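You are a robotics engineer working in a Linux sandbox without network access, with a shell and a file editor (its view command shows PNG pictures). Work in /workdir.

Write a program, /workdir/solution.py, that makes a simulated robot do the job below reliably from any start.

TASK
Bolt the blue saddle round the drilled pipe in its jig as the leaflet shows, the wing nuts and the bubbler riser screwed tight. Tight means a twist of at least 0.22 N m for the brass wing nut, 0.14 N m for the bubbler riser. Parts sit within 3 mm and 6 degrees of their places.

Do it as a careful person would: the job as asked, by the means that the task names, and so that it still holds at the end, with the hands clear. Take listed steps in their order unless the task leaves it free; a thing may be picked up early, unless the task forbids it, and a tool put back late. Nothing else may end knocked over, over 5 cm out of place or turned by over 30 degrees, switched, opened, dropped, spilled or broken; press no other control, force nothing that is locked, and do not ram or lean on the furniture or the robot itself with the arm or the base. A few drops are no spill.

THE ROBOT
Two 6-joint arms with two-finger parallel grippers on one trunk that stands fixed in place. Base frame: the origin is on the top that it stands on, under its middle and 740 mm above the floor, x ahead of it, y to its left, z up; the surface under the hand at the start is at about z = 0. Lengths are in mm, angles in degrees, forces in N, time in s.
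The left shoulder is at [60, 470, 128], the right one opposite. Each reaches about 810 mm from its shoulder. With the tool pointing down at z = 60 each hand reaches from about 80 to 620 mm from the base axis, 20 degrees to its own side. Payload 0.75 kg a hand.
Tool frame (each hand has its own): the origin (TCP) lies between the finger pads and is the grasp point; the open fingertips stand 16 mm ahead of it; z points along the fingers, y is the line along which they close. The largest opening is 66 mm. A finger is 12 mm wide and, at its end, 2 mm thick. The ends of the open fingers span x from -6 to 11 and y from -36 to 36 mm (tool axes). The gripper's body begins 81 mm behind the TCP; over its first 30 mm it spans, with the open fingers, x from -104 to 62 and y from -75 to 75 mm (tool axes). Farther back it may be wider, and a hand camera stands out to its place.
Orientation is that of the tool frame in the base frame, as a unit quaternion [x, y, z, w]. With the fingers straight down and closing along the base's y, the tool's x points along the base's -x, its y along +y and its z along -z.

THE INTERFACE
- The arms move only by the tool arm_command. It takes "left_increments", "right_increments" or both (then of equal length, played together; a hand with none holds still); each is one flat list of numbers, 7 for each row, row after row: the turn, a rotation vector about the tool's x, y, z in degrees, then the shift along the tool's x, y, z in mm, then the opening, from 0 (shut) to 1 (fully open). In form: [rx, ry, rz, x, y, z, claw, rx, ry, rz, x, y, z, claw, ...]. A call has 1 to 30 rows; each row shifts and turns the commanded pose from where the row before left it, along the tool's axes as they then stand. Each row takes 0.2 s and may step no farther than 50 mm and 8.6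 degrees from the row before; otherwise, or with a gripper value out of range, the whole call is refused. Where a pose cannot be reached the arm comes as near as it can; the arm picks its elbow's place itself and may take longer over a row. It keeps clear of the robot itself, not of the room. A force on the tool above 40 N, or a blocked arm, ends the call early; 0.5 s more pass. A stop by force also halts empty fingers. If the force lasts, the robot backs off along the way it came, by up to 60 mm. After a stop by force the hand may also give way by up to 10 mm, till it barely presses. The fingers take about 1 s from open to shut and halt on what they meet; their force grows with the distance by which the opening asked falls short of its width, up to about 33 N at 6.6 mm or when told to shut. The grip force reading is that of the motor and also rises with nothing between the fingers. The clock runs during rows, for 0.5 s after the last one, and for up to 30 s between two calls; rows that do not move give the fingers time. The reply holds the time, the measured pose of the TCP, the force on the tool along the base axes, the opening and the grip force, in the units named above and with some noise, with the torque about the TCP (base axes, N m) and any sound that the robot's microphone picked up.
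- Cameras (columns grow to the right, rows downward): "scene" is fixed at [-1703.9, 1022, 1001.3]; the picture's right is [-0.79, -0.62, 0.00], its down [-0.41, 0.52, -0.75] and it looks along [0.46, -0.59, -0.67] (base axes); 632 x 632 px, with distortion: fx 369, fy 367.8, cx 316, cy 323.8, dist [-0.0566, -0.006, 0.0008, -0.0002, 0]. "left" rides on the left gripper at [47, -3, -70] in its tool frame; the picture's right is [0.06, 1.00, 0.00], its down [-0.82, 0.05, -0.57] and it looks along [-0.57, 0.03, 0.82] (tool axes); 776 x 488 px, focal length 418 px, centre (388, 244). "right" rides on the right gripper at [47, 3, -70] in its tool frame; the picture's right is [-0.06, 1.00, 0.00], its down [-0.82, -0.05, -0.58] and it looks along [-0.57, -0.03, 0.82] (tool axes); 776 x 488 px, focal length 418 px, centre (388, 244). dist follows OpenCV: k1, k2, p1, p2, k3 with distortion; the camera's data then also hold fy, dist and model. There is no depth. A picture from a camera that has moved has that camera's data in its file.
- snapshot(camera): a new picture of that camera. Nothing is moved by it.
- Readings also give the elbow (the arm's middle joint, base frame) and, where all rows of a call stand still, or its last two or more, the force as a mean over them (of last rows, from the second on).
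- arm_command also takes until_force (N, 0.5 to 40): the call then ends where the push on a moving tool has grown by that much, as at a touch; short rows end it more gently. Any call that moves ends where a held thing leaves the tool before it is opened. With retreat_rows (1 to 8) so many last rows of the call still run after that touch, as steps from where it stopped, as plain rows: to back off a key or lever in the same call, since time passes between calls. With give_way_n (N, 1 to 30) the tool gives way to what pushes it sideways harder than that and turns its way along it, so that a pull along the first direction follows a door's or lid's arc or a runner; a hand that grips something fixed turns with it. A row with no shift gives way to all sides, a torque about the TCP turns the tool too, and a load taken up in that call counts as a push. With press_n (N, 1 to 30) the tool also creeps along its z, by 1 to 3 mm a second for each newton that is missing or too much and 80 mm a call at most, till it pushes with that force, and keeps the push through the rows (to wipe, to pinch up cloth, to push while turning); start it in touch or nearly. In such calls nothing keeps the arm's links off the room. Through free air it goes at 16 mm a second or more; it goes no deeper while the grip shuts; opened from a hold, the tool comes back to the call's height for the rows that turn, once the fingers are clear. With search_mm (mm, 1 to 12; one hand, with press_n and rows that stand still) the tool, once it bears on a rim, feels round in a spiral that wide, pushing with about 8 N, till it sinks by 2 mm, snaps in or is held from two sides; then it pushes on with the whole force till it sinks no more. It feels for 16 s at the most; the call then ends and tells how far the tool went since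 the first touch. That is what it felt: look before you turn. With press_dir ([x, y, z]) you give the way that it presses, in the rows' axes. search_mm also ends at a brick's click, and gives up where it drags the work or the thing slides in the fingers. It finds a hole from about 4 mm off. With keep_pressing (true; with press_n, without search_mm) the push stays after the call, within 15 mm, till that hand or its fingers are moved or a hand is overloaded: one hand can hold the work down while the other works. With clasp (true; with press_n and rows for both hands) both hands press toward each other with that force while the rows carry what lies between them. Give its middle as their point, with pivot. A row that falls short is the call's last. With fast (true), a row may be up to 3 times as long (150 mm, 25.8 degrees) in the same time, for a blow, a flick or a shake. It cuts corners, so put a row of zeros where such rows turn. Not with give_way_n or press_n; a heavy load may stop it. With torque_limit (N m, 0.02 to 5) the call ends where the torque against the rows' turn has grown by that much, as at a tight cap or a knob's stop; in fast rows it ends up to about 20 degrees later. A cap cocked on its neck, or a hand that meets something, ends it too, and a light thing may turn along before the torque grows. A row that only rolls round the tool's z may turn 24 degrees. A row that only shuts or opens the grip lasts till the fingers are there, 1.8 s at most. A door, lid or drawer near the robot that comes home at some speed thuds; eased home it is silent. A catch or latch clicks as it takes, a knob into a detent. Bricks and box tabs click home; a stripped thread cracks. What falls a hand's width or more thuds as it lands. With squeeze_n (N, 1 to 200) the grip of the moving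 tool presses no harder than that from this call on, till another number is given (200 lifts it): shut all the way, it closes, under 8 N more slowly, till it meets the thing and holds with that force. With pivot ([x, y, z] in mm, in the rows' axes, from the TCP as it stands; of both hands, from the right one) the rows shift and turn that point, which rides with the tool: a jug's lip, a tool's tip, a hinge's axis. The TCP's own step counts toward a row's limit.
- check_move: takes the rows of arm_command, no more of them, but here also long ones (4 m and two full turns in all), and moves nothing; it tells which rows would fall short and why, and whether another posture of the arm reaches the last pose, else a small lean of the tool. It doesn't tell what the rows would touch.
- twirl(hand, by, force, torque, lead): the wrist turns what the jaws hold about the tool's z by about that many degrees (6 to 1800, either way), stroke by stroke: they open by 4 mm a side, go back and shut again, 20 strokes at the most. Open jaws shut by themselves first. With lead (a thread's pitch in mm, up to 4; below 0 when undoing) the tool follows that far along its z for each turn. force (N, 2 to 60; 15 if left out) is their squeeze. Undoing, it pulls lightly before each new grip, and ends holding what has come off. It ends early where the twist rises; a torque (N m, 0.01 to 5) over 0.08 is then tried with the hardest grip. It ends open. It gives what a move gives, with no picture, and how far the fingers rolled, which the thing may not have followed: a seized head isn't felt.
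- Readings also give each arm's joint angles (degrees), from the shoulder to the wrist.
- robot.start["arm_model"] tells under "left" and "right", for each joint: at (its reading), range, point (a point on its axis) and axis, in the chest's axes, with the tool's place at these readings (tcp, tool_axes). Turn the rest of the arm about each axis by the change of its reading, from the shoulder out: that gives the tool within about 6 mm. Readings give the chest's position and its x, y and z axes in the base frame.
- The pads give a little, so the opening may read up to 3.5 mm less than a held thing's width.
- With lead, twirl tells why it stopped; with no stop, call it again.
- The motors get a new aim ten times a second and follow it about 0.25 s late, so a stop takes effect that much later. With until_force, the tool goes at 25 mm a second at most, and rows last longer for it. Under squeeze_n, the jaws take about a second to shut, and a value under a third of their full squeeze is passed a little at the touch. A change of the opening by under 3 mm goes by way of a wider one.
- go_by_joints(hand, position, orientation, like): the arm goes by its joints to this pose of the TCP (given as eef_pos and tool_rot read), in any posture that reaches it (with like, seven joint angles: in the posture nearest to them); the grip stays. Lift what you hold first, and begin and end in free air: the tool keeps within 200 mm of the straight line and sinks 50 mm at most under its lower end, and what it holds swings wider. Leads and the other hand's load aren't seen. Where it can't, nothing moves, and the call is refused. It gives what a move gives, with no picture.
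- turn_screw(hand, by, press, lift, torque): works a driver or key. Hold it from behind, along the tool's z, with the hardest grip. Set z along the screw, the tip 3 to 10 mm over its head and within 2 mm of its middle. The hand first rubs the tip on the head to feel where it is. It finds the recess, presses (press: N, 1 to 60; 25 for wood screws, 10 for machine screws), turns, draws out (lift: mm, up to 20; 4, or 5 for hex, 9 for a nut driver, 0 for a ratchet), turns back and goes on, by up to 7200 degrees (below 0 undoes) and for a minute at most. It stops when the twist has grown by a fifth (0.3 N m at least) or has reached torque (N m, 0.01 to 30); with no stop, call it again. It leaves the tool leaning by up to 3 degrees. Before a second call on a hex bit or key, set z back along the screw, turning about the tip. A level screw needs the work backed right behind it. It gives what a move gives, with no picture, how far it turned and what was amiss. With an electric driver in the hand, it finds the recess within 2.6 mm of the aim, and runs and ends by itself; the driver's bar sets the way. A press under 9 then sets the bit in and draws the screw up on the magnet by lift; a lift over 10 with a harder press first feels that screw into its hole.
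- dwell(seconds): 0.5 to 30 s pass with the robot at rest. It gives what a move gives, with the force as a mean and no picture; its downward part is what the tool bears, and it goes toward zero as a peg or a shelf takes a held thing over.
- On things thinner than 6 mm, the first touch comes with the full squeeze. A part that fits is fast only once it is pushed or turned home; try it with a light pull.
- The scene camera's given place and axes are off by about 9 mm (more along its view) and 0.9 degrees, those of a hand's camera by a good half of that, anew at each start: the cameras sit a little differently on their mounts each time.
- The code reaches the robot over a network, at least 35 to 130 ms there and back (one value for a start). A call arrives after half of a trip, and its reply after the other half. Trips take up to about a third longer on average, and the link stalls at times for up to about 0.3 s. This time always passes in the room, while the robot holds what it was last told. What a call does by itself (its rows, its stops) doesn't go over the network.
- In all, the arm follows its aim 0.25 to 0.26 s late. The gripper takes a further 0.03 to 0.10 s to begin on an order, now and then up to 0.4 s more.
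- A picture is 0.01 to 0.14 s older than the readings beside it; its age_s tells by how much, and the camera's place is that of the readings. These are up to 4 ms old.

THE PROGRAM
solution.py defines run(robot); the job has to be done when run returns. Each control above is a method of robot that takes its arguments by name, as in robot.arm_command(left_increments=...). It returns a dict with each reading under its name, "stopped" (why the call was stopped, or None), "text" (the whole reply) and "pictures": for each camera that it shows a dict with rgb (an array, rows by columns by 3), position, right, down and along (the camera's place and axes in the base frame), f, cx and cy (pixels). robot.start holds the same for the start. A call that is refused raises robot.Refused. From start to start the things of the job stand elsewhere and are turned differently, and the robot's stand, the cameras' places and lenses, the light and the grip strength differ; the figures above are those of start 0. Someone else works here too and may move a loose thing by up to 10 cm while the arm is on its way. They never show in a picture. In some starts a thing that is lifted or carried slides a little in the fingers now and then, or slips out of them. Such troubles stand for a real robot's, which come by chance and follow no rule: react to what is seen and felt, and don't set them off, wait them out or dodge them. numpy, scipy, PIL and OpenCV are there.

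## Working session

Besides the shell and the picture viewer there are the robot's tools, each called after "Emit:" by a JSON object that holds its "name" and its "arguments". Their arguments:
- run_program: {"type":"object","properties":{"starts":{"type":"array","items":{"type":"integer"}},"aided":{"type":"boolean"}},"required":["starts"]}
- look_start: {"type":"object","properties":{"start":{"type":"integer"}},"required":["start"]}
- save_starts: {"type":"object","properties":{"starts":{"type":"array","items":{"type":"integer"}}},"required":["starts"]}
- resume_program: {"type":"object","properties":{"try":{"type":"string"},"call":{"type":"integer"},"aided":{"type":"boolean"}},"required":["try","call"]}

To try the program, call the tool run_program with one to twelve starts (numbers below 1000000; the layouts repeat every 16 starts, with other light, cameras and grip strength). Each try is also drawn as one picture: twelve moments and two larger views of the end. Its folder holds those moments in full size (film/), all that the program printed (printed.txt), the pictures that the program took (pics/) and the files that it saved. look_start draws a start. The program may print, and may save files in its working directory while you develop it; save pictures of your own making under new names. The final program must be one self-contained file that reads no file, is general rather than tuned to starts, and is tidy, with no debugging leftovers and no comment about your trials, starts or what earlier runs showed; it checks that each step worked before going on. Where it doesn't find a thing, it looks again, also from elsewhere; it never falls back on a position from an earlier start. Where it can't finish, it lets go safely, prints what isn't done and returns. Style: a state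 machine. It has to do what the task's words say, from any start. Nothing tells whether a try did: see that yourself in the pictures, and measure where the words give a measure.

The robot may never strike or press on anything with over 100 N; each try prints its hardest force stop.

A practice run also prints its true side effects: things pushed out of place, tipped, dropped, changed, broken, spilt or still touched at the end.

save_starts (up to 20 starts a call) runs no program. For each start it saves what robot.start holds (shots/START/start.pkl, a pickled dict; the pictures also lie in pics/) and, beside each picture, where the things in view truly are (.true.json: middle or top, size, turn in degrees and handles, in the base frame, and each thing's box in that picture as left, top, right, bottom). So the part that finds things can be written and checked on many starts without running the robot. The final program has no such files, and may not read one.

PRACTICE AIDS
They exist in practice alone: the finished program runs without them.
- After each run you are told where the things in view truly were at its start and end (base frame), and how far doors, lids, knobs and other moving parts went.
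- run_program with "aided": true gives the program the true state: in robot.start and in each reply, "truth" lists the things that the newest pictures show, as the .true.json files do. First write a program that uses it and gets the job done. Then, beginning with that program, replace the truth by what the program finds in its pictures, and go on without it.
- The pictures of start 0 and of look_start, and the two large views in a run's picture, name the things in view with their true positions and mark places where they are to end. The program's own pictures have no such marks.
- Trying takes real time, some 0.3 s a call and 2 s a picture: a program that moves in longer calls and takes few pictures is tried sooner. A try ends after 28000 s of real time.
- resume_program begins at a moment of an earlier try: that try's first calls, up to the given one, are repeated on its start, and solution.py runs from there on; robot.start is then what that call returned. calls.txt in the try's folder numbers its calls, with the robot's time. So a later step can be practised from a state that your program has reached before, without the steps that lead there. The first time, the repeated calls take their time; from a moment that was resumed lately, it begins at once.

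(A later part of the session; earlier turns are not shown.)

Emit:
{"name": "run_program", "arguments": {"starts": [2023,2024,2025,2026,2027,2028,2029,2030]}}

```text
start 2023: the program ran to its end; ended at 930 s after 636 calls; force stops 0; side effects: none; picture: runs/042_start2023/film.png
truly, at the start (base frame, mm): lower saddle half middle [87.0, -248.0, 10.0], turned 23.0 degrees; drilled pipe middle [393.0, -198.0, 25.0], turned -91.0 degrees; saddle outlet middle [204.0, -435.0, 22.0], turned -122.0 degrees; saddle bolt middle [326.0, -80.0, 15.0], turned -86.0 degrees; brass wing nut middle [307.0, -425.0, 12.0], turned 136.0 degrees; brass wing nut middle [264.0, -598.0, 12.0], turned 64.0 degrees; bubbler riser middle [323.0, -316.0, 44.0], turned 13.0 degrees; valve leaflet middle [579.0, 410.0, 133.0], turned -90.0 degrees; green valve bonnet middle [300.0, 600.0, 29.0], turned -90.0 degrees; saddle leaflet middle [568.0, -362.0, 133.0], turned -88.0 degrees; pipe rest middle [392.0, -198.0, 11.0], turned -91.0 degrees; torn diaphragm middle [390.0, 280.0, 16.0], turned -90.0 degrees; test gauge middle [195.0, -650.0, 44.0], turned -90.0 degrees; new diaphragm middle [220.0, 195.0, 16.0], turned -90.0 degrees
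truly, at the end (base frame, mm): drilled pipe middle [251.0, -239.0, 48.0], turned -90.0 degrees; saddle outlet middle [251.0, -240.0, 72.0], turned -90.0 degrees; saddle bolt middle [210.0, -240.0, 52.0], turned -99.0 degrees; saddle washer middle [210.0, -240.0, 56.0], turned 156.0 degrees; brass wing nut middle [210.0, -240.0, 69.0], turned 173.0 degrees; bubbler riser middle [251.0, -240.0, 127.0], turned -156.0 degrees; valve leaflet middle [579.0, 410.0, 133.0], turned -90.0 degrees; green valve bonnet middle [300.0, 600.0, 29.0], turned -90.0 degrees; pipe rest middle [393.0, -198.0, 11.0], turned -91.0 degrees; torn diaphragm middle [390.0, 280.0, 16.0], turned -90.0 degrees; washer board middle [306.0, 15.0, 8.0], turned -55.0 degrees; saddle leaflet middle [568.0, -362.0, 133.0], turned -88.0 degrees; new diaphragm middle [220.0, 195.0, 16.0], turned -90.0 degrees
Setback: the pipe does not lie true
Done: the saddle is bolted round the pipe; the wing nuts and the riser are tight.

start 2024: the program ran to its end; ended at 845 s after 608 calls; force stops 0; side effects: none; picture: runs/042_start2024/film.png
truly, at the start (base frame, mm): lower saddle half middle [368.0, 3.0, 10.0], turned -77.0 degrees; drilled pipe middle [441.0, -170.0, 25.0], turned -72.0 degrees; orange grommet middle [453.0, 95.0, 11.0], turned -142.0 degrees; saddle outlet middle [154.0, -336.0, 22.0], turned 80.0 degrees; saddle bolt middle [471.0, -3.0, 15.0], turned -53.0 degrees; saddle bolt middle [477.0, -312.0, 15.0], turned -81.0 degrees; brass wing nut middle [411.0, -462.0, 12.0], turned -25.0 degrees; bubbler riser middle [432.0, -385.0, 44.0], turned 23.0 degrees; washer board middle [199.0, 22.0, 8.0], turned -124.0 degrees; new diaphragm middle [270.0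, 245.0, 16.0], turned -90.0 degrees; tray middle [380.0, 225.0, 12.0], turned -90.0 degrees; test gauge middle [245.0, -600.0, 44.0], turned -90.0 degrees; pipe rest middle [440.0, -170.0, 11.0], turned -72.0 degrees; saddle leaflet middle [622.0, -211.0, 133.0], turned -91.0 degrees; pump parts board middle [160.0, -600.0, 10.0], turned -90.0 degrees; torn diaphragm middle [440.0, 330.0, 16.0], turned -90.0 degrees
truly, at the end (base frame, mm): lower saddle half middle [300.0, -190.0, 36.0], turned 90.0 degrees; drilled pipe middle [300.0, -191.0, 48.0], turned -90.0 degrees; orange grommet middle [299.0, -191.0, 67.0], turned 57.0 degrees; saddle outlet middle [299.0, -190.0, 72.0], turned 90.0 degrees; saddle bolt middle [260.0, -190.0, 51.0], turned -39.0 degrees; saddle washer middle [259.0, -190.0, 55.0], turned 179.0 degrees; brass wing nut middle [260.0, -190.0, 68.0], turned 157.0 degrees; bubbler riser middle [299.0, -191.0, 127.0], turned -143.0 degrees; valve leaflet middle [629.0, 460.0, 133.0], turned -90.0 degrees; green valve bonnet middle [350.0, 650.0, 29.0], turned -90.0 degrees; pipe rest middle [441.0, -170.0, 11.0], turned -72.0 degrees; washer board middle [199.0, 22.0, 8.0], turned -124.0 degrees; tray middle [380.0, 225.0, 12.0], turned -90.0 degrees; new diaphragm middle [270.0, 245.0, 16.0], turned -90.0 degrees; saddle leaflet middle [622.0, -211.0, 133.0], turned -91.0 degrees
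Done: the saddle is bolted round the pipe; the wing nuts and the riser are tight.

start 2025: the program ran to its end; ended at 943 s after 687 calls; force stops 0; side effects: none; picture: runs/042_start2025/film.png
truly, at the start (base frame, mm): lower saddle half middle [175.0, -68.0, 10.0], turned 18.0 degrees; drilled pipe middle [437.0, -463.0, 17.0], turned -79.0 degrees; saddle outlet middle [76.0, -314.0, 22.0], turned 13.0 degrees; saddle bolt middle [412.0, -85.0, 15.0], turned 51.0 degrees; brass wing nut middle [323.0, -479.0, 12.0], turned -121.0 degrees; bubbler riser middle [260.0, -335.0, 44.0], turned -7.0 degrees; torn diaphragm middle [440.0, 330.0, 16.0], turned -90.0 degrees; green valve bonnet middle [350.0, 650.0, 29.0], turned -90.0 degrees; valve leaflet middle [629.0, 460.0, 133.0], turned -90.0 degrees; tray middle [380.0, 225.0, 12.0], turned -90.0 degrees; new diaphragm middle [270.0, 245.0, 16.0], turned -90.0 degrees; test gauge middle [245.0, -600.0, 44.0], turned -90.0 degrees; pipe rest middle [425.0, -190.0, 11.0], turned -90.0 degrees; washer board middle [357.0, 74.0, 8.0], turned -75.0 degrees; pump parts board middle [160.0, -600.0, 10.0], turned -90.0 degrees
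truly, at the end (base frame, mm): drilled pipe middle [300.0, -191.0, 49.0], turned 90.0 degrees; saddle outlet middle [300.0, -190.0, 73.0], turned 90.0 degrees; saddle bolt middle [260.0, -190.0, 51.0], turned -96.0 degrees; saddle washer middle [259.0, -190.0, 56.0], turned 165.0 degrees; brass wing nut middle [260.0, -190.0, 69.0], turned 152.0 degrees; bubbler riser middle [300.0, -191.0, 128.0], turned 175.0 degrees; torn diaphragm middle [440.0, 330.0, 16.0], turned -90.0 degrees; green valve bonnet middle [350.0, 650.0, 29.0], turned -90.0 degrees; valve leaflet middle [629.0, 460.0, 133.0], turned -90.0 degrees; tray middle [380.0, 225.0, 12.0], turned -90.0 degrees; pipe rest middle [425.0, -190.0, 11.0], turned -90.0 degrees; new diaphragm middle [270.0, 245.0, 16.0], turned -90.0 degrees; saddle leaflet middle [622.0, -88.0, 133.0], turned -90.0 degrees; washer board middle [357.0, 74.0, 8.0], turned -75.0 degrees
Setback: the lower saddle half is not in the hand
Setback: the pipe does not lie true
Done: the saddle is bolted round the pipe; the wing nuts and the riser are tight.

start 2026: the program ran to its end; ended at 971 s after 667 calls; force stops 0; side effects: none; picture: runs/042_start2026/film.png
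truly, at the start (base frame, mm): lower saddle half middle [188.0, -115.0, 10.0], turned -67.0 degrees; drilled pipe middle [426.0, -352.0, 25.0], turned -85.0 degrees; saddle outlet middle [186.0, -487.0, 22.0], turned -1.0 degrees; bubbler riser middle [201.0, -301.0, 44.0], turned -89.0 degrees; green valve bonnet middle [350.0, 550.0, 29.0], turned -90.0 degrees; pipe rest middle [425.0, -352.0, 11.0], turned -85.0 degrees; valve leaflet middle [629.0, 360.0, 133.0], turned -90.0 degrees; saddle leaflet middle [601.0, -302.0, 133.0], turned -88.0 degrees; torn diaphragm middle [440.0, 230.0, 16.0], turned -90.0 degrees; test gauge middle [245.0, -700.0, 44.0], turned -90.0 degrees; pump parts board middle [160.0, -700.0, 10.0], turned -90.0 degrees; tray middle [380.0, 125.0, 12.0], turned -90.0 degrees; new diaphragm middle [270.0, 145.0, 16.0], turned -90.0 degrees
truly, at the end (base frame, mm): drilled pipe middle [300.0, -290.0, 49.0], turned -90.0 degrees; saddle outlet middle [300.0, -290.0, 73.0], turned 90.0 degrees; saddle washer middle [260.0, -289.0, 56.0], turned -161.0 degrees; brass wing nut middle [260.0, -290.0, 69.0], turned 128.0 degrees; bubbler riser middle [300.0, -290.0, 128.0], turned 45.0 degrees; green valve bonnet middle [350.0, 550.0, 29.0], turned -90.0 degrees; valve leaflet middle [629.0, 360.0, 133.0], turned -90.0 degrees; torn diaphragm middle [440.0, 230.0, 16.0], turned -90.0 degrees; pipe rest middle [425.0, -352.0, 11.0], turned -85.0 degrees; saddle leaflet middle [601.0, -302.0, 133.0], turned -88.0 degrees; tray middle [380.0, 125.0, 12.0], turned -90.0 degrees; new diaphragm middle [270.0, 145.0, 16.0], turned -90.0 degrees; washer board middle [297.0, -9.0, 8.0], turned -93.0 degrees
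Setback: the pipe does not lie true
Setback: the pipe does not lie true
Setback: the pipe does not lie true
Done: the saddle is bolted round the pipe; the wing nuts and the riser are tight.

start 2027: the program ran to its end; ended at 1016 s after 719 calls; force stops 2, the hardest at 40 N; side effects: none; picture: runs/042_start2027/film.png
truly, at the start (base frame, mm): lower saddle half middle [102.0, 51.0, 10.0], turned 15.0 degrees; drilled pipe middle [418.0, -273.0, 25.0], turned -88.0 degrees; saddle outlet middle [381.0, -448.0, 22.0], turned -39.0 degrees; saddle bolt middle [295.0, -32.0, 15.0], turned 76.0 degrees; saddle bolt middle [264.0, -360.0, 15.0], turned 177.0 degrees; brass wing nut middle [316.0, -355.0, 12.0], turned -40.0 degrees; bubbler riser middle [165.0, -327.0, 44.0], turned -85.0 degrees; torn diaphragm middle [440.0, 330.0, 16.0], turned -90.0 degrees; green valve bonnet middle [350.0, 650.0, 29.0], turned -90.0 degrees; valve leaflet middle [629.0, 460.0, 133.0], turned -90.0 degrees; tray middle [380.0, 225.0, 12.0], turned -90.0 degrees; new diaphragm middle [270.0, 245.0, 16.0], turned -90.0 degrees; pipe rest middle [417.0, -273.0, 11.0], turned -88.0 degrees; saddle leaflet middle [580.0, -241.0, 133.0], turned -93.0 degrees; test gauge middle [245.0, -600.0, 44.0], turned -90.0 degrees; washer board middle [402.0, 93.0, 8.0], turned -95.0 degrees
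truly, at the end (base frame, mm): drilled pipe middle [300.0, -191.0, 48.0], turned -90.0 degrees; saddle outlet middle [300.0, -190.0, 72.0], turned 90.0 degrees; saddle bolt middle [260.0, -190.0, 51.0], turned -156.0 degrees; saddle washer middle [260.0, -190.0, 56.0], turned -93.0 degrees; brass wing nut middle [340.0, -190.0, 68.0], turned -17.0 degrees; brass wing nut middle [260.0, -190.0, 69.0], turned 144.0 degrees; bubbler riser middle [301.0, -190.0, 127.0], turned 58.0 degrees; torn diaphragm middle [440.0, 330.0, 16.0], turned -90.0 degrees; valve leaflet middle [629.0, 460.0, 133.0], turned -90.0 degrees; green valve bonnet middle [350.0, 650.0, 29.0], turned -90.0 degrees; tray middle [380.0, 225.0, 12.0], turned -90.0 degrees; new diaphragm middle [270.0, 245.0, 16.0], turned -90.0 degrees; pipe rest middle [417.0, -273.0, 11.0], turned -88.0 degrees; saddle leaflet middle [580.0, -241.0, 133.0], turned -93.0 degrees; washer board middle [402.0, 93.0, 8.0], turned -95.0 degrees
Setback: the pipe does not lie true
Setback: the arm was stopped
Done: the saddle is bolted round the pipe; the wing nuts and the riser are tight.

start 2028: the program ran to its end; ended at 811 s after 577 calls; force stops 0; side effects: none; picture: runs/042_start2028/film.png
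truly, at the start (base frame, mm): lower saddle half middle [104.0, -205.0, 10.0], turned -161.0 degrees; drilled pipe middle [361.0, -274.0, 25.0], turned -76.0 degrees; orange grommet middle [335.0, -108.0, 11.0], turned 40.0 degrees; saddle outlet middle [277.0, -520.0, 22.0], turned 77.0 degrees; brass wing nut middle [410.0, -544.0, 12.0], turned 61.0 degrees; bubbler riser middle [190.0, -378.0, 44.0], turned 67.0 degrees; valve leaflet middle [579.0, 410.0, 133.0], turned -90.0 degrees; green valve bonnet middle [300.0, 600.0, 29.0], turned -90.0 degrees; torn diaphragm middle [390.0, 280.0, 16.0], turned -90.0 degrees; pipe rest middle [360.0, -274.0, 11.0], turned -76.0 degrees; saddle leaflet middle [546.0, -252.0, 133.0], turned -86.0 degrees; tray middle [330.0, 175.0, 12.0], turned -90.0 degrees; test gauge middle [195.0, -650.0, 44.0], turned -90.0 degrees
truly, at the end (base frame, mm): drilled pipe middle [250.0, -241.0, 48.0], turned -90.0 degrees; saddle outlet middle [250.0, -241.0, 72.0], turned -90.0 degrees; saddle washer middle [210.0, -240.0, 56.0], turned -179.0 degrees; saddle bolt middle [210.0, -240.0, 51.0], turned -36.0 degrees; brass wing nut middle [290.0, -240.0, 68.0], turned -21.0 degrees; brass wing nut middle [210.0, -240.0, 69.0], turned -40.0 degrees; bubbler riser middle [251.0, -241.0, 127.0], turned -111.0 degrees; valve leaflet middle [579.0, 410.0, 133.0], turned -90.0 degrees; green valve bonnet middle [300.0, 600.0, 29.0], turned -90.0 degrees; torn diaphragm middle [390.0, 280.0, 16.0], turned -90.0 degrees; pipe rest middle [360.0, -274.0, 11.0], turned -76.0 degrees; washer board middle [204.0, -44.0, 8.0], turned -107.0 degrees; saddle leaflet middle [546.0, -252.0, 133.0], turned -86.0 degrees; tray middle [330.0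, 175.0, 12.0], turned -90.0 degrees
Done: the saddle is bolted round the pipe; the wing nuts and the riser are tight.

start 2029: the program ran to its end; ended at 955 s after 660 calls; force stops 0; side effects: none; picture: runs/042_start2029/film.png
truly, at the start (base frame, mm): lower saddle half middle [128.0, -268.0, 10.0], turned -168.0 degrees; drilled pipe middle [408.0, -306.0, 25.0], turned -90.0 degrees; saddle outlet middle [406.0, -535.0, 22.0], turned -118.0 degrees; saddle bolt middle [376.0, -136.0, 15.0], turned -160.0 degrees; saddle bolt middle [369.0, -84.0, 15.0], turned -154.0 degrees; brass wing nut middle [304.0, -465.0, 12.0], turned -24.0 degrees; brass wing nut middle [473.0, -435.0, 12.0], turned -158.0 degrees; bubbler riser middle [201.0, -535.0, 44.0], turned 116.0 degrees; green valve bonnet middle [350.0, 550.0, 29.0], turned -90.0 degrees; valve leaflet middle [629.0, 360.0, 133.0], turned -90.0 degrees; torn diaphragm middle [440.0, 230.0, 16.0], turned -90.0 degrees; pipe rest middle [407.0, -306.0, 11.0], turned -90.0 degrees; test gauge middle [245.0, -700.0, 44.0], turned -90.0 degrees; saddle leaflet middle [612.0, -326.0, 133.0], turned -90.0 degrees; tray middle [380.0, 125.0, 12.0], turned -90.0 degrees; pump parts board middle [160.0, -700.0, 10.0], turned -90.0 degrees
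truly, at the end (base frame, mm): drilled pipe middle [301.0, -289.0, 49.0], turned -90.0 degrees; saddle outlet middle [301.0, -290.0, 72.0], turned -90.0 degrees; saddle bolt middle [260.0, -290.0, 52.0], turned -159.0 degrees; saddle washer middle [260.0, -290.0, 56.0], turned 111.0 degrees; brass wing nut middle [260.0, -290.0, 69.0], turned 172.0 degrees; bubbler riser middle [301.0, -290.0, 127.0], turned 66.0 degrees; green valve bonnet middle [350.0, 550.0, 29.0], turned -90.0 degrees; valve leaflet middle [629.0, 360.0, 133.0], turned -90.0 degrees; torn diaphragm middle [440.0, 230.0, 16.0], turned -90.0 degrees; pipe rest middle [406.0, -306.0, 11.0], turned -90.0 degrees; saddle leaflet middle [612.0, -326.0, 133.0], turned -90.0 degrees; tray middle [380.0, 125.0, 12.0], turned -90.0 degrees; washer board middle [449.0, -1.0, 8.0], turned -94.0 degrees
Setback: the lower saddle half is not where it was
Setback: the pipe does not lie true
Setback: the pipe does not lie true
Done: the saddle is bolted round the pipe; the wing nuts and the riser are tight.

start 2030: the program ran to its end; ended at 1120 s after 815 calls; force stops 0; side effects: none; picture: runs/042_start2030/film.png
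truly, at the start (base frame, mm): lower saddle half middle [301.0, -6.0, 10.0], turned -122.0 degrees; drilled pipe middle [430.0, -184.0, 25.0], turned -88.0 degrees; orange grommet middle [424.0, -11.0, 11.0], turned -52.0 degrees; saddle outlet middle [486.0, -458.0, 22.0], turned 14.0 degrees; saddle bolt middle [370.0, -137.0, 15.0], turned -37.0 degrees; brass wing nut middle [442.0, -363.0, 12.0], turned 9.0 degrees; bubbler riser middle [186.0, -108.0, 44.0], turned 157.0 degrees; washer board middle [299.0, 121.0, 8.0], turned -93.0 degrees; tray middle [380.0, 225.0, 12.0], turned -90.0 degrees; pipe rest middle [429.0, -184.0, 11.0], turned -88.0 degrees; torn diaphragm middle [440.0, 330.0, 16.0], turned -90.0 degrees; test gauge middle [245.0, -600.0, 44.0], turned -90.0 degrees; saddle leaflet middle [612.0, -140.0, 133.0], turned -91.0 degrees; pump parts board middle [160.0, -600.0, 10.0], turned -90.0 degrees
truly, at the end (base frame, mm): lower saddle half middle [300.0, -190.0, 37.0], turned 90.0 degrees; drilled pipe middle [301.0, -191.0, 48.0], turned -90.0 degrees; orange grommet middle [300.0, -191.0, 68.0], turned -53.0 degrees; saddle outlet middle [301.0, -190.0, 72.0], turned 90.0 degrees; saddle bolt middle [260.0, -190.0, 52.0], turned 21.0 degrees; saddle washer middle [260.0, -190.0, 56.0], turned 165.0 degrees; saddle bolt middle [340.0, -190.0, 51.0], turned -156.0 degrees; brass wing nut middle [260.0, -190.0, 69.0], turned -2.0 degrees; bubbler riser middle [300.0, -190.0, 127.0], turned -69.0 degrees; valve leaflet middle [629.0, 460.0, 133.0], turned -90.0 degrees; torn diaphragm middle [440.0, 330.0, 16.0], turned -90.0 degrees; pipe rest middle [428.0, -185.0, 11.0], turned -88.0 degrees; tray middle [380.0, 225.0, 12.0],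 turned -90.0 degrees; saddle leaflet middle [612.0, -140.0, 133.0], turned -91.0 degrees; washer board middle [299.0, 121.0, 8.0], turned -93.0 degrees
Setback: the bolt does not go in
Setback: the lower saddle half is not in the hand
Setback: the pipe does not lie true
Setback: the pipe does not lie true
Done: the saddle is bolted round the pipe; the wing nuts and the riser are tight.
```

```bash
cd /workdir; cat dev/t141.py; python3 dev/t141.py '042_*'; for d in runs/042_*; do echo $d; tail -n 6 $d/printed.txt; done; ls runs/042_start2027; df -h /workdir | tail -1
```

```text
"""t141.py PATTERN : last views of the far nut, near nut; per run one row"""
import sys,glob,cv2,numpy as np,os,json
rows=[]
for d in sorted(glob.glob(f'/workdir/runs/{sys.argv[1]}')):
    n=int(d.split('start')[-1])
    fs=sorted(glob.glob(d+'/pics/*_right.png'),key=lambda f:int(os.path.basename(f).split('_')[0]))
    cams=[json.load(open(f[:-3]+'json')) for f in fs]
    c=cams[-1];p=np.array(c['position']);
    X=np.array(c['right']);Y=np.array(c['down']);Z=np.array(c['along'])
    toolx=-0.06*X-0.82*Y-0.57*Z;toolz=-0.58*Y+0.82*Z
    t=p-47*toolx;jig=t+toolz*(60-t[2])/toolz[2]
    tiles=[]
    for dx in (40,-40):
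        got=0
        for f,c in zip(fs[::-1],cams[::-1]):
            v=jig+[dx,0,5]-np.array(c['position']);z=v@c['along']
            if z<30 or z>260: continue
            u=388+418*(v@c['right'])/z;w=244+418*(v@c['down'])/z
            if 150<u<626 and 30<w<330:
                r=int(418*42/z);im=cv2.copyMakeBorder(cv2.imread(f),r,r,r,r,0)
                im=cv2.resize(im[int(w):int(w)+2*r,int(u):int(u)+2*r],(200,200),interpolation=cv2.INTER_AREA)
                cv2.putText(im,f'{n} {os.path.basename(f)[:3]} {"far" if dx>0 else "near"}',(2,194),0,0.5,(0,255,255),1);tiles.append(im);got+=1
                if got==4: break
        tiles+=[np.zeros((200,200,3),np.uint8)]*(4-got)
    rows.append(np.hstack(tiles))
cv2.imwrite('/workdir/v/a.png',np.vstack(rows))
runs/042_start2023
Setback: the pipe does not lie true
Done: the saddle is bolted round the pipe; the wing nuts and the riser are tight.
runs/042_start2024
Done: the saddle is bolted round the pipe; the wing nuts and the riser are tight.
runs/042_start2025
Setback: the lower saddle half is not in the hand
Setback: the pipe does not lie true
Done: the saddle is bolted round the pipe; the wing nuts and the riser are tight.
runs/042_start2026
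Setback: the pipe does not lie true
Setback: the pipe does not lie true
Setback: the pipe does not lie true
Done: the saddle is bolted round the pipe; the wing nuts and the riser are tight.
runs/042_start2027
Setback: the pipe does not lie true
Setback: the arm was stopped
Done: the saddle is bolted round the pipe; the wing nuts and the riser are tight.
runs/042_start2028
Done: the saddle is bolted round the pipe; the wing nuts and the riser are tight.
runs/042_start2029
Setback: the lower saddle half is not where it was
Setback: the pipe does not lie true
Setback: the pipe does not lie true
Done: the saddle is bolted round the pipe; the wing nuts and the riser are tight.
runs/042_start2030
Setback: the bolt does not go in
Setback: the lower saddle half is not in the hand
Setback: the pipe does not lie true
Setback: the pipe does not lie true
Done: the saddle is bolted round the pipe; the wing nuts and the riser are tight.
calls.txt
film
film.png
pics
printed.txt
solution.py
/dev/vda        252G  4.6G   77G   6% /
```

View /workdir/v/a.png

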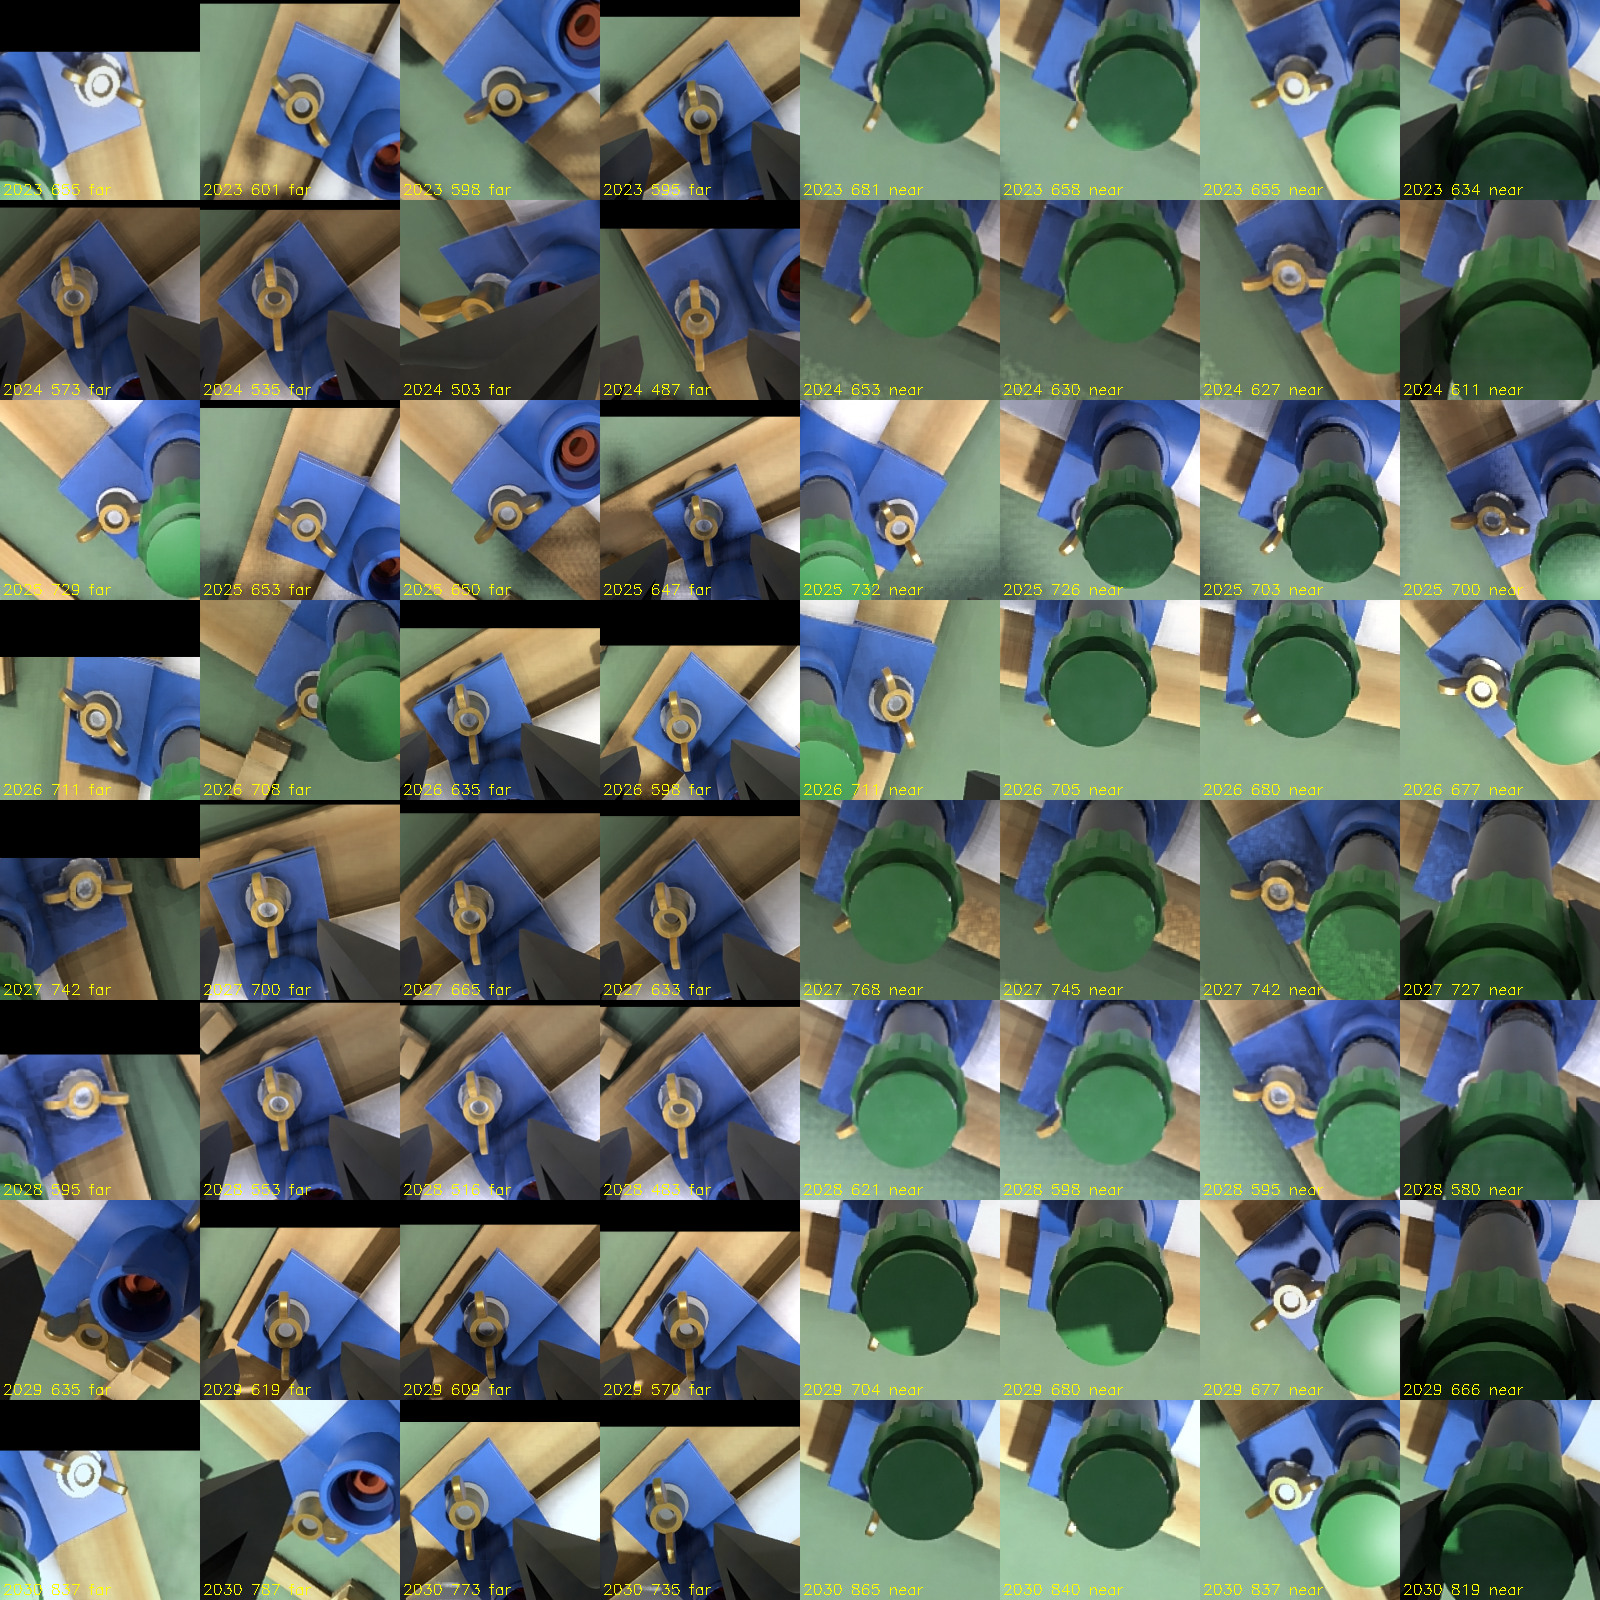

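View /workdir/runs/042_start2027/film.png

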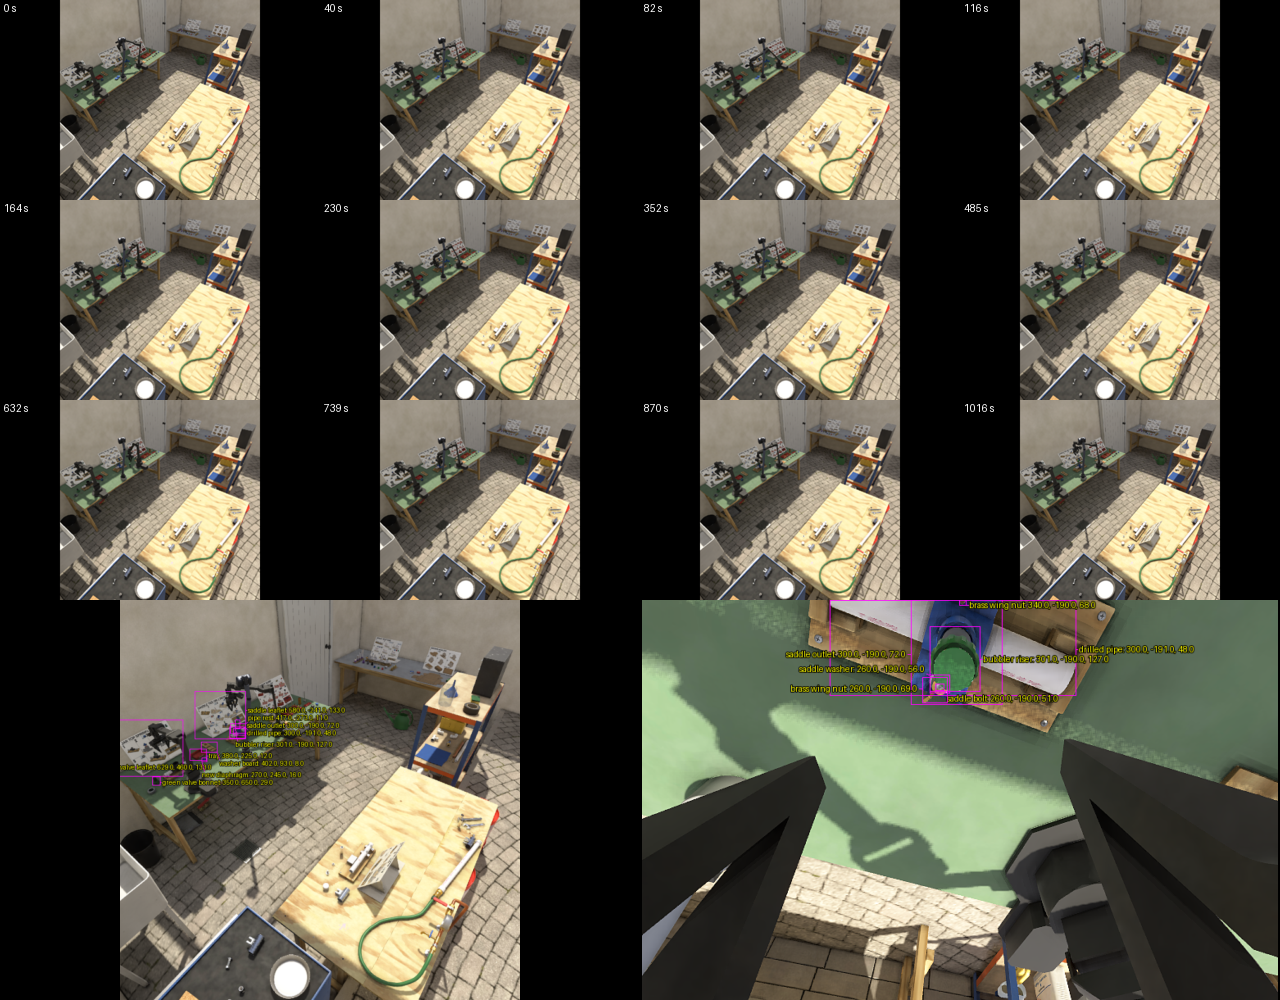

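Emit:
{"name": "run_program", "arguments": {"starts": [2031,2032,2033,2034,2035,2036,2037,2038]}}

```text
start 2031: the program ran to its end; ended at 857 s after 610 calls; force stops 0; side effects: none; picture: runs/043_start2031/film.png
truly, at the start (base frame, mm): lower saddle half middle [185.0, -60.0, 10.0], turned 86.0 degrees; drilled pipe middle [407.0, -201.0, 25.0], turned -78.0 degrees; orange grommet middle [381.0, 5.0, 11.0], turned 48.0 degrees; saddle outlet middle [166.0, -189.0, 22.0], turned 87.0 degrees; brass wing nut middle [315.0, -474.0, 12.0], turned -101.0 degrees; bubbler riser middle [321.0, -383.0, 44.0], turned 34.0 degrees; valve leaflet middle [629.0, 460.0, 133.0], turned -90.0 degrees; torn diaphragm middle [440.0, 330.0, 16.0], turned -90.0 degrees; green valve bonnet middle [350.0, 650.0, 29.0], turned -90.0 degrees; test gauge middle [245.0, -600.0, 44.0], turned -90.0 degrees; tray middle [380.0, 225.0, 12.0], turned -90.0 degrees; pipe rest middle [406.0, -201.0, 11.0], turned -78.0 degrees; pump parts board middle [160.0, -600.0, 10.0], turned -90.0 degrees; new diaphragm middle [270.0, 245.0, 16.0], turned -90.0 degrees
truly, at the end (base frame, mm): drilled pipe middle [300.0, -191.0, 48.0], turned -90.0 degrees; saddle outlet middle [300.0, -190.0, 72.0], turned 90.0 degrees; saddle bolt middle [260.0, -190.0, 52.0], turned -159.0 degrees; saddle washer middle [260.0, -190.0, 56.0], turned 154.0 degrees; brass wing nut middle [260.0, -190.0, 68.0], turned 147.0 degrees; bubbler riser middle [299.0, -190.0, 127.0], turned -121.0 degrees; valve leaflet middle [629.0, 460.0, 133.0], turned -90.0 degrees; pipe rest middle [406.0, -201.0, 11.0], turned -78.0 degrees; torn diaphragm middle [440.0, 330.0, 16.0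], turned -90.0 degrees; green valve bonnet middle [350.0, 650.0, 29.0], turned -90.0 degrees; saddle leaflet middle [613.0, -173.0, 133.0], turned -88.0 degrees; tray middle [380.0, 225.0, 12.0], turned -90.0 degrees; new diaphragm middle [270.0, 245.0, 16.0], turned -90.0 degrees; washer board middle [251.0, 86.0, 8.0], turned -85.0 degrees
Setback: the pipe does not lie true
Done: the saddle is bolted round the pipe; the wing nuts and the riser are tight.

start 2032: the program ran to its end; ended at 984 s after 689 calls; force stops 0; side effects: none; picture: runs/043_start2032/film.png
truly, at the start (base frame, mm): lower saddle half middle [94.0, -146.0, 10.0], turned 149.0 degrees; drilled pipe middle [470.0, -127.0, 17.0], turned 90.0 degrees; saddle outlet middle [212.0, -448.0, 22.0], turned 105.0 degrees; brass wing nut middle [330.0, -552.0, 12.0], turned 142.0 degrees; bubbler riser middle [434.0, -507.0, 44.0], turned -47.0 degrees; torn diaphragm middle [440.0, 330.0, 16.0], turned -90.0 degrees; valve leaflet middle [629.0, 460.0, 133.0], turned -90.0 degrees; green valve bonnet middle [350.0, 650.0, 29.0], turned -90.0 degrees; tray middle [380.0, 225.0, 12.0], turned -90.0 degrees; new diaphragm middle [270.0, 245.0, 16.0], turned -90.0 degrees; test gauge middle [245.0, -600.0, 44.0], turned -90.0 degrees; pump parts board middle [160.0, -600.0, 10.0], turned -90.0 degrees; washer board middle [376.0, 119.0, 8.0], turned -90.0 degrees; orange barrel seal middle [75.0, -600.0, 18.0], turned -90.0 degrees; pipe rest middle [425.0, -190.0, 11.0], turned -90.0 degrees
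truly, at the end (base frame, mm): drilled pipe middle [300.0, -191.0, 48.0], turned 90.0 degrees; saddle outlet middle [300.0, -190.0, 72.0], turned 90.0 degrees; saddle bolt middle [260.0, -190.0, 52.0], turned 141.0 degrees; saddle washer middle [260.0, -191.0, 56.0], turned 155.0 degrees; brass wing nut middle [260.0, -190.0, 69.0], turned -170.0 degrees; bubbler riser middle [300.0, -190.0, 127.0], turned 167.0 degrees; torn diaphragm middle [440.0, 330.0, 16.0], turned -90.0 degrees; valve leaflet middle [629.0, 460.0, 133.0], turned -90.0 degrees; green valve bonnet middle [350.0, 650.0, 29.0], turned -90.0 degrees; tray middle [380.0, 225.0, 12.0], turned -90.0 degrees; pipe rest middle [424.0, -190.0, 11.0], turned -90.0 degrees; new diaphragm middle [270.0, 245.0, 16.0], turned -90.0 degrees; saddle leaflet middle [607.0, -191.0, 133.0], turned -91.0 degrees; washer board middle [376.0, 119.0, 8.0], turned -90.0 degrees
Done: the saddle is bolted round the pipe; the wing nuts and the riser are tight.

start 2033: the program ran to its end; ended at 1180 s after 818 calls; force stops 0; side effects: none; picture: runs/043_start2033/film.png
truly, at the start (base frame, mm): lower saddle half middle [136.0, -19.0, 10.0], turned -175.0 degrees; drilled pipe middle [414.0, -262.0, 25.0], turned -110.0 degrees; saddle outlet middle [392.0, -480.0, 22.0], turned -105.0 degrees; saddle bolt middle [347.0, 97.0, 15.0], turned 2.0 degrees; saddle bolt middle [341.0, 61.0, 15.0], turned -69.0 degrees; brass wing nut middle [309.0, -370.0, 12.0], turned 51.0 degrees; bubbler riser middle [178.0, -307.0, 44.0], turned 5.0 degrees; washer board middle [203.0, 118.0, 8.0], turned -95.0 degrees; new diaphragm middle [270.0, 245.0, 16.0], turned -90.0 degrees; tray middle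 [380.0, 225.0, 12.0], turned -90.0 degrees; pipe rest middle [413.0, -261.0, 11.0], turned -110.0 degrees; torn diaphragm middle [440.0, 330.0, 16.0], turned -90.0 degrees; test gauge middle [245.0, -600.0, 44.0], turned -90.0 degrees; saddle leaflet middle [610.0, -228.0, 133.0], turned -93.0 degrees
truly, at the end (base frame, mm): lower saddle half middle [300.0, -190.0, 37.0], turned 90.0 degrees; drilled pipe middle [300.0, -190.0, 49.0], turned -90.0 degrees; saddle outlet middle [300.0, -190.0, 72.0], turned -90.0 degrees; saddle bolt middle [260.0, -190.0, 53.0], turned -39.0 degrees; saddle washer middle [260.0, -190.0, 57.0], turned 130.0 degrees; saddle bolt middle [340.0, -190.0, 51.0], turned -96.0 degrees; brass wing nut middle [260.0, -190.0, 69.0], turned -4.0 degrees; bubbler riser middle [300.0, -190.0, 127.0], turned 173.0 degrees; valve leaflet middle [629.0, 460.0, 133.0], turned -90.0 degrees; torn diaphragm middle [440.0, 330.0, 16.0], turned -90.0 degrees; green valve bonnet middle [350.0, 650.0, 29.0], turned -90.0 degrees; pipe rest middle [413.0, -261.0, 11.0], turned -110.0 degrees; saddle leaflet middle [610.0, -228.0, 133.0], turned -93.0 degrees; tray middle [380.0, 225.0, 12.0], turned -90.0 degrees; new diaphragm middle [270.0, 245.0, 16.0], turned -90.0 degrees; washer board middle [203.0, 118.0, 8.0], turned -95.0 degrees
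Setback: the grommet is not in the hand
Done: the saddle is bolted round the pipe; the wing nuts and the riser are tight.

start 2034: the program ran to its end; ended at 1033 s after 758 calls; force stops 0; side effects: none; picture: runs/043_start2034/film.png
truly, at the start (base frame, mm): lower saddle half middle [182.0, 92.0, 10.0], turned 134.0 degrees; drilled pipe middle [429.0, -124.0, 25.0], turned -97.0 degrees; orange grommet middle [422.0, 98.0, 19.0], turned -56.0 degrees; saddle outlet middle [140.0, -306.0, 22.0], turned 106.0 degrees; saddle bolt middle [384.0, 15.0, 15.0], turned -9.0 degrees; saddle bolt middle [450.0, -327.0, 15.0], turned 166.0 degrees; brass wing nut middle [498.0, -419.0, 12.0], turned -3.0 degrees; brass wing nut middle [358.0, -414.0, 12.0], turned 123.0 degrees; bubbler riser middle [228.0, -453.0, 44.0], turned -104.0 degrees; torn diaphragm middle [440.0, 330.0, 16.0], turned -90.0 degrees; green valve bonnet middle [350.0, 650.0, 29.0], turned -90.0 degrees; valve leaflet middle [629.0, 460.0, 133.0], turned -90.0 degrees; tray middle [380.0, 225.0, 12.0], turned -90.0 degrees; washer board middle [338.0, 113.0, 8.0], turned -92.0 degrees; pipe rest middle [428.0, -124.0, 11.0], turned -97.0 degrees; test gauge middle [245.0, -600.0, 44.0], turned -90.0 degrees
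truly, at the end (base frame, mm): drilled pipe middle [300.0, -190.0, 49.0], turned -90.0 degrees; saddle outlet middle [300.0, -190.0, 72.0], turned 90.0 degrees; saddle washer middle [260.0, -190.0, 56.0], turned 165.0 degrees; brass wing nut middle [260.0, -190.0, 69.0], turned -40.0 degrees; brass wing nut middle [340.0, -190.0, 69.0], turned 167.0 degrees; bubbler riser middle [300.0, -189.0, 127.0], turned 97.0 degrees; torn diaphragm middle [440.0, 330.0, 16.0], turned -90.0 degrees; green valve bonnet middle [350.0, 650.0, 29.0], turned -90.0 degrees; valve leaflet middle [629.0, 460.0, 133.0], turned -90.0 degrees; tray middle [380.0, 225.0, 12.0], turned -90.0 degrees; pipe rest middle [429.0, -124.0, 11.0], turned -97.0 degrees; saddle leaflet middle [608.0, -164.0, 133.0], turned -90.0 degrees; washer board middle [339.0, 113.0, 8.0], turned -92.0 degrees
Setback: the grommet is not in the hand
Setback: the pipe does not lie true
Setback: the grommet sits badly
Setback: the pipe does not lie true
Done: the saddle is bolted round the pipe; the wing nuts and the riser are tight.

start 2035: the program ran to its end; ended at 903 s after 605 calls; force stops 0; side effects: none; picture: runs/043_start2035/film.png
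truly, at the start (base frame, mm): lower saddle half middle [181.0, -78.0, 10.0], turned -146.0 degrees; drilled pipe middle [429.0, -213.0, 25.0], turned -90.0 degrees; saddle outlet middle [471.0, -483.0, 22.0], turned 173.0 degrees; saddle bolt middle [380.0, -56.0, 15.0], turned -34.0 degrees; brass wing nut middle [425.0, -370.0, 12.0], turned -131.0 degrees; brass wing nut middle [326.0, -433.0, 12.0], turned -179.0 degrees; bubbler riser middle [154.0, -176.0, 44.0], turned 144.0 degrees; torn diaphragm middle [440.0, 330.0, 16.0], turned -90.0 degrees; green valve bonnet middle [350.0, 650.0, 29.0], turned -90.0 degrees; valve leaflet middle [629.0, 460.0, 133.0], turned -90.0 degrees; tray middle [380.0, 225.0, 12.0], turned -90.0 degrees; new diaphragm middle [270.0, 245.0, 16.0], turned -90.0 degrees; test gauge middle [245.0, -600.0, 44.0], turned -90.0 degrees; pipe rest middle [428.0, -213.0, 11.0], turned -90.0 degrees; pump parts board middle [160.0, -600.0, 10.0], turned -90.0 degrees; washer board middle [364.0, 71.0, 8.0], turned -98.0 degrees
truly, at the end (base frame, mm): drilled pipe middle [300.0, -190.0, 49.0], turned -89.0 degrees; saddle outlet middle [300.0, -190.0, 72.0], turned -89.0 degrees; saddle washer middle [260.0, -190.0, 57.0], turned 67.0 degrees; saddle bolt middle [260.0, -190.0, 53.0], turned -99.0 degrees; brass wing nut middle [260.0, -190.0, 69.0], turned 174.0 degrees; bubbler riser middle [300.0, -190.0, 127.0], turned -83.0 degrees; torn diaphragm middle [440.0, 330.0, 16.0], turned -90.0 degrees; green valve bonnet middle [350.0, 650.0, 29.0], turned -90.0 degrees; valve leaflet middle [629.0, 460.0, 133.0], turned -90.0 degrees; tray middle [380.0, 225.0, 12.0], turned -90.0 degrees; new diaphragm middle [270.0, 245.0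, 16.0], turned -90.0 degrees; pipe rest middle [428.0, -213.0, 11.0], turned -90.0 degrees; saddle leaflet middle [595.0, -53.0, 133.0], turned -83.0 degrees; washer board middle [365.0, 71.0, 8.0], turned -108.0 degrees
Setback: the washer is not where it was
Setback: the pipe does not lie true
Done: the saddle is bolted round the pipe; the wing nuts and the riser are tight.

start 2036: the program ran to its end; ended at 829 s after 589 calls; force stops 0; side effects: none; picture: runs/043_start2036/film.png
truly, at the start (base frame, mm): lower saddle half middle [152.0, -136.0, 10.0], turned -28.0 degrees; drilled pipe middle [420.0, -174.0, 25.0], turned -91.0 degrees; saddle outlet middle [509.0, -514.0, 22.0], turned -5.0 degrees; saddle bolt middle [357.0, -440.0, 15.0], turned -18.0 degrees; bubbler riser middle [360.0, -493.0, 44.0], turned -151.0 degrees; valve leaflet middle [629.0, 460.0, 133.0], turned -90.0 degrees; torn diaphragm middle [440.0, 330.0, 16.0], turned -90.0 degrees; green valve bonnet middle [350.0, 650.0, 29.0], turned -90.0 degrees; test gauge middle [245.0, -600.0, 44.0], turned -90.0 degrees; tray middle [380.0, 225.0, 12.0], turned -90.0 degrees; new diaphragm middle [270.0, 245.0, 16.0], turned -90.0 degrees; pump parts board middle [160.0, -600.0, 10.0], turned -90.0 degrees; pipe rest middle [419.0, -174.0, 11.0], turned -91.0 degrees; orange barrel seal middle [75.0, -600.0, 18.0], turned -90.0 degrees; washer board middle [352.0, 119.0, 8.0], turned -87.0 degrees
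truly, at the end (base frame, mm): drilled pipe middle [300.0, -190.0, 48.0], turned -90.0 degrees; saddle outlet middle [301.0, -190.0, 72.0], turned 90.0 degrees; saddle bolt middle [260.0, -190.0, 51.0], turned 84.0 degrees; saddle washer middle [260.0, -190.0, 56.0], turned -113.0 degrees; brass wing nut middle [260.0, -190.0, 69.0], turned 142.0 degrees; bubbler riser middle [301.0, -190.0, 127.0], turned 54.0 degrees; valve leaflet middle [629.0, 460.0, 133.0], turned -90.0 degrees; torn diaphragm middle [440.0, 330.0, 16.0], turned -90.0 degrees; green valve bonnet middle [350.0, 650.0, 29.0], turned -90.0 degrees; pipe rest middle [420.0, -174.0, 11.0], turned -91.0 degrees; tray middle [380.0, 225.0, 12.0], turned -90.0 degrees; new diaphragm middle [270.0, 245.0, 16.0], turned -90.0 degrees; saddle leaflet middle [607.0, -117.0, 133.0], turned -87.0 degrees; washer board middle [352.0, 119.0, 8.0], turned -87.0 degrees
Done: the saddle is bolted round the pipe; the wing nuts and the riser are tight.

start 2037: the program ran to its end; ended at 1003 s after 734 calls; force stops 0; side effects: none; picture: runs/043_start2037/film.png
truly, at the start (base frame, mm): lower saddle half middle [160.0, -40.0, 10.0], turned 0.0 degrees; drilled pipe middle [420.0, -96.0, 25.0], turned -91.0 degrees; orange grommet middle [437.0, 110.0, 10.0], turned -111.0 degrees; saddle outlet middle [109.0, -263.0, 22.0], turned 24.0 degrees; saddle bolt middle [291.0, 44.0, 15.0], turned 32.0 degrees; saddle washer middle [285.0, 107.0, 17.0], turned -93.0 degrees; saddle washer middle [340.0, 104.0, 17.0], turned -93.0 degrees; brass wing nut middle [374.0, -227.0, 12.0], turned 98.0 degrees; brass wing nut middle [344.0, -354.0, 12.0], turned -157.0 degrees; bubbler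 riser middle [450.0, -431.0, 44.0], turned 168.0 degrees; washer board middle [340.0, 104.0, 8.0], turned -93.0 degrees; pipe rest middle [419.0, -96.0, 11.0], turned -91.0 degrees; new diaphragm middle [270.0, 245.0, 16.0], turned -90.0 degrees; tray middle [380.0, 225.0, 12.0], turned -90.0 degrees; test gauge middle [245.0, -600.0, 44.0], turned -90.0 degrees; saddle leaflet middle [578.0, -156.0, 133.0], turned -90.0 degrees
truly, at the end (base frame, mm): drilled pipe middle [301.0, -190.0, 48.0], turned -90.0 degrees; orange grommet middle [301.0, -190.0, 67.0], turned -93.0 degrees; saddle outlet middle [301.0, -190.0, 72.0], turned 90.0 degrees; saddle bolt middle [260.0, -190.0, 52.0], turned 21.0 degrees; saddle washer middle [260.0, -190.0, 56.0], turned 102.0 degrees; saddle washer middle [341.0, -190.0, 56.0], turned -5.0 degrees; brass wing nut middle [260.0, -190.0, 68.0], turned -157.0 degrees; bubbler riser middle [300.0, -190.0, 127.0], turned 19.0 degrees; valve leaflet middle [629.0, 460.0, 133.0], turned -90.0 degrees; torn diaphragm middle [440.0, 330.0, 16.0], turned -90.0 degrees; green valve bonnet middle [350.0, 650.0, 29.0], turned -90.0 degrees; pipe rest middle [420.0, -96.0, 11.0], turned -92.0 degrees; saddle leaflet middle [578.0, -156.0, 133.0], turned -90.0 degrees; tray middle [380.0, 225.0, 12.0], turned -90.0 degrees; new diaphragm middle [270.0, 245.0, 16.0], turned -90.0 degrees; washer board middle [339.0, 103.0, 8.0], turned -93.0 degrees
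Setback: the pipe does not lie true
Setback: the pipe does not lie true
Setback: the wing nut is not in the hand
Done: the saddle is bolted round the pipe; the wing nuts and the riser are tight.

start 2038: the program ran to its end; ended at 861 s after 586 calls; force stops 0; side effects: none; picture: runs/043_start2038/film.png
truly, at the start (base frame, mm): lower saddle half middle [188.0, 27.0, 10.0], turned -164.0 degrees; drilled pipe middle [406.0, -179.0, 25.0], turned -99.0 degrees; saddle outlet middle [449.0, -410.0, 22.0], turned -152.0 degrees; saddle bolt middle [483.0, -156.0, 15.0], turned -158.0 degrees; bubbler riser middle [211.0, -418.0, 44.0], turned -61.0 degrees; torn diaphragm middle [440.0, 330.0, 16.0], turned -90.0 degrees; green valve bonnet middle [350.0, 650.0, 29.0], turned -90.0 degrees; valve leaflet middle [629.0, 460.0, 133.0], turned -90.0 degrees; tray middle [380.0, 225.0, 12.0], turned -90.0 degrees; test gauge middle [245.0, -600.0, 44.0], turned -90.0 degrees; pipe rest middle [405.0, -179.0, 11.0], turned -99.0 degrees; saddle leaflet middle [624.0, -267.0, 133.0], turned -91.0 degrees; pump parts board middle [160.0, -600.0, 10.0], turned -90.0 degrees; washer board middle [421.0, 68.0, 8.0], turned -111.0 degrees
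truly, at the end (base frame, mm): drilled pipe middle [301.0, -189.0, 48.0], turned -90.0 degrees; saddle outlet middle [300.0, -190.0, 72.0], turned -90.0 degrees; brass wing nut middle [260.0, -190.0, 68.0], turned 176.0 degrees; bubbler riser middle [300.0, -190.0, 127.0], turned 128.0 degrees; torn diaphragm middle [440.0, 330.0, 16.0], turned -90.0 degrees; green valve bonnet middle [350.0, 650.0, 29.0], turned -90.0 degrees; valve leaflet middle [629.0, 460.0, 133.0], turned -90.0 degrees; pipe rest middle [405.0, -179.0, 11.0], turned -99.0 degrees; tray middle [380.0, 225.0, 12.0], turned -90.0 degrees; saddle leaflet middle [624.0, -267.0, 133.0], turned -91.0 degrees; washer board middle [419.0, 61.0, 8.0], turned -118.0 degrees
Setback: the saddle outlet is not where it was
Done: the saddle is bolted round the pipe; the wing nuts and the riser are tight.
```

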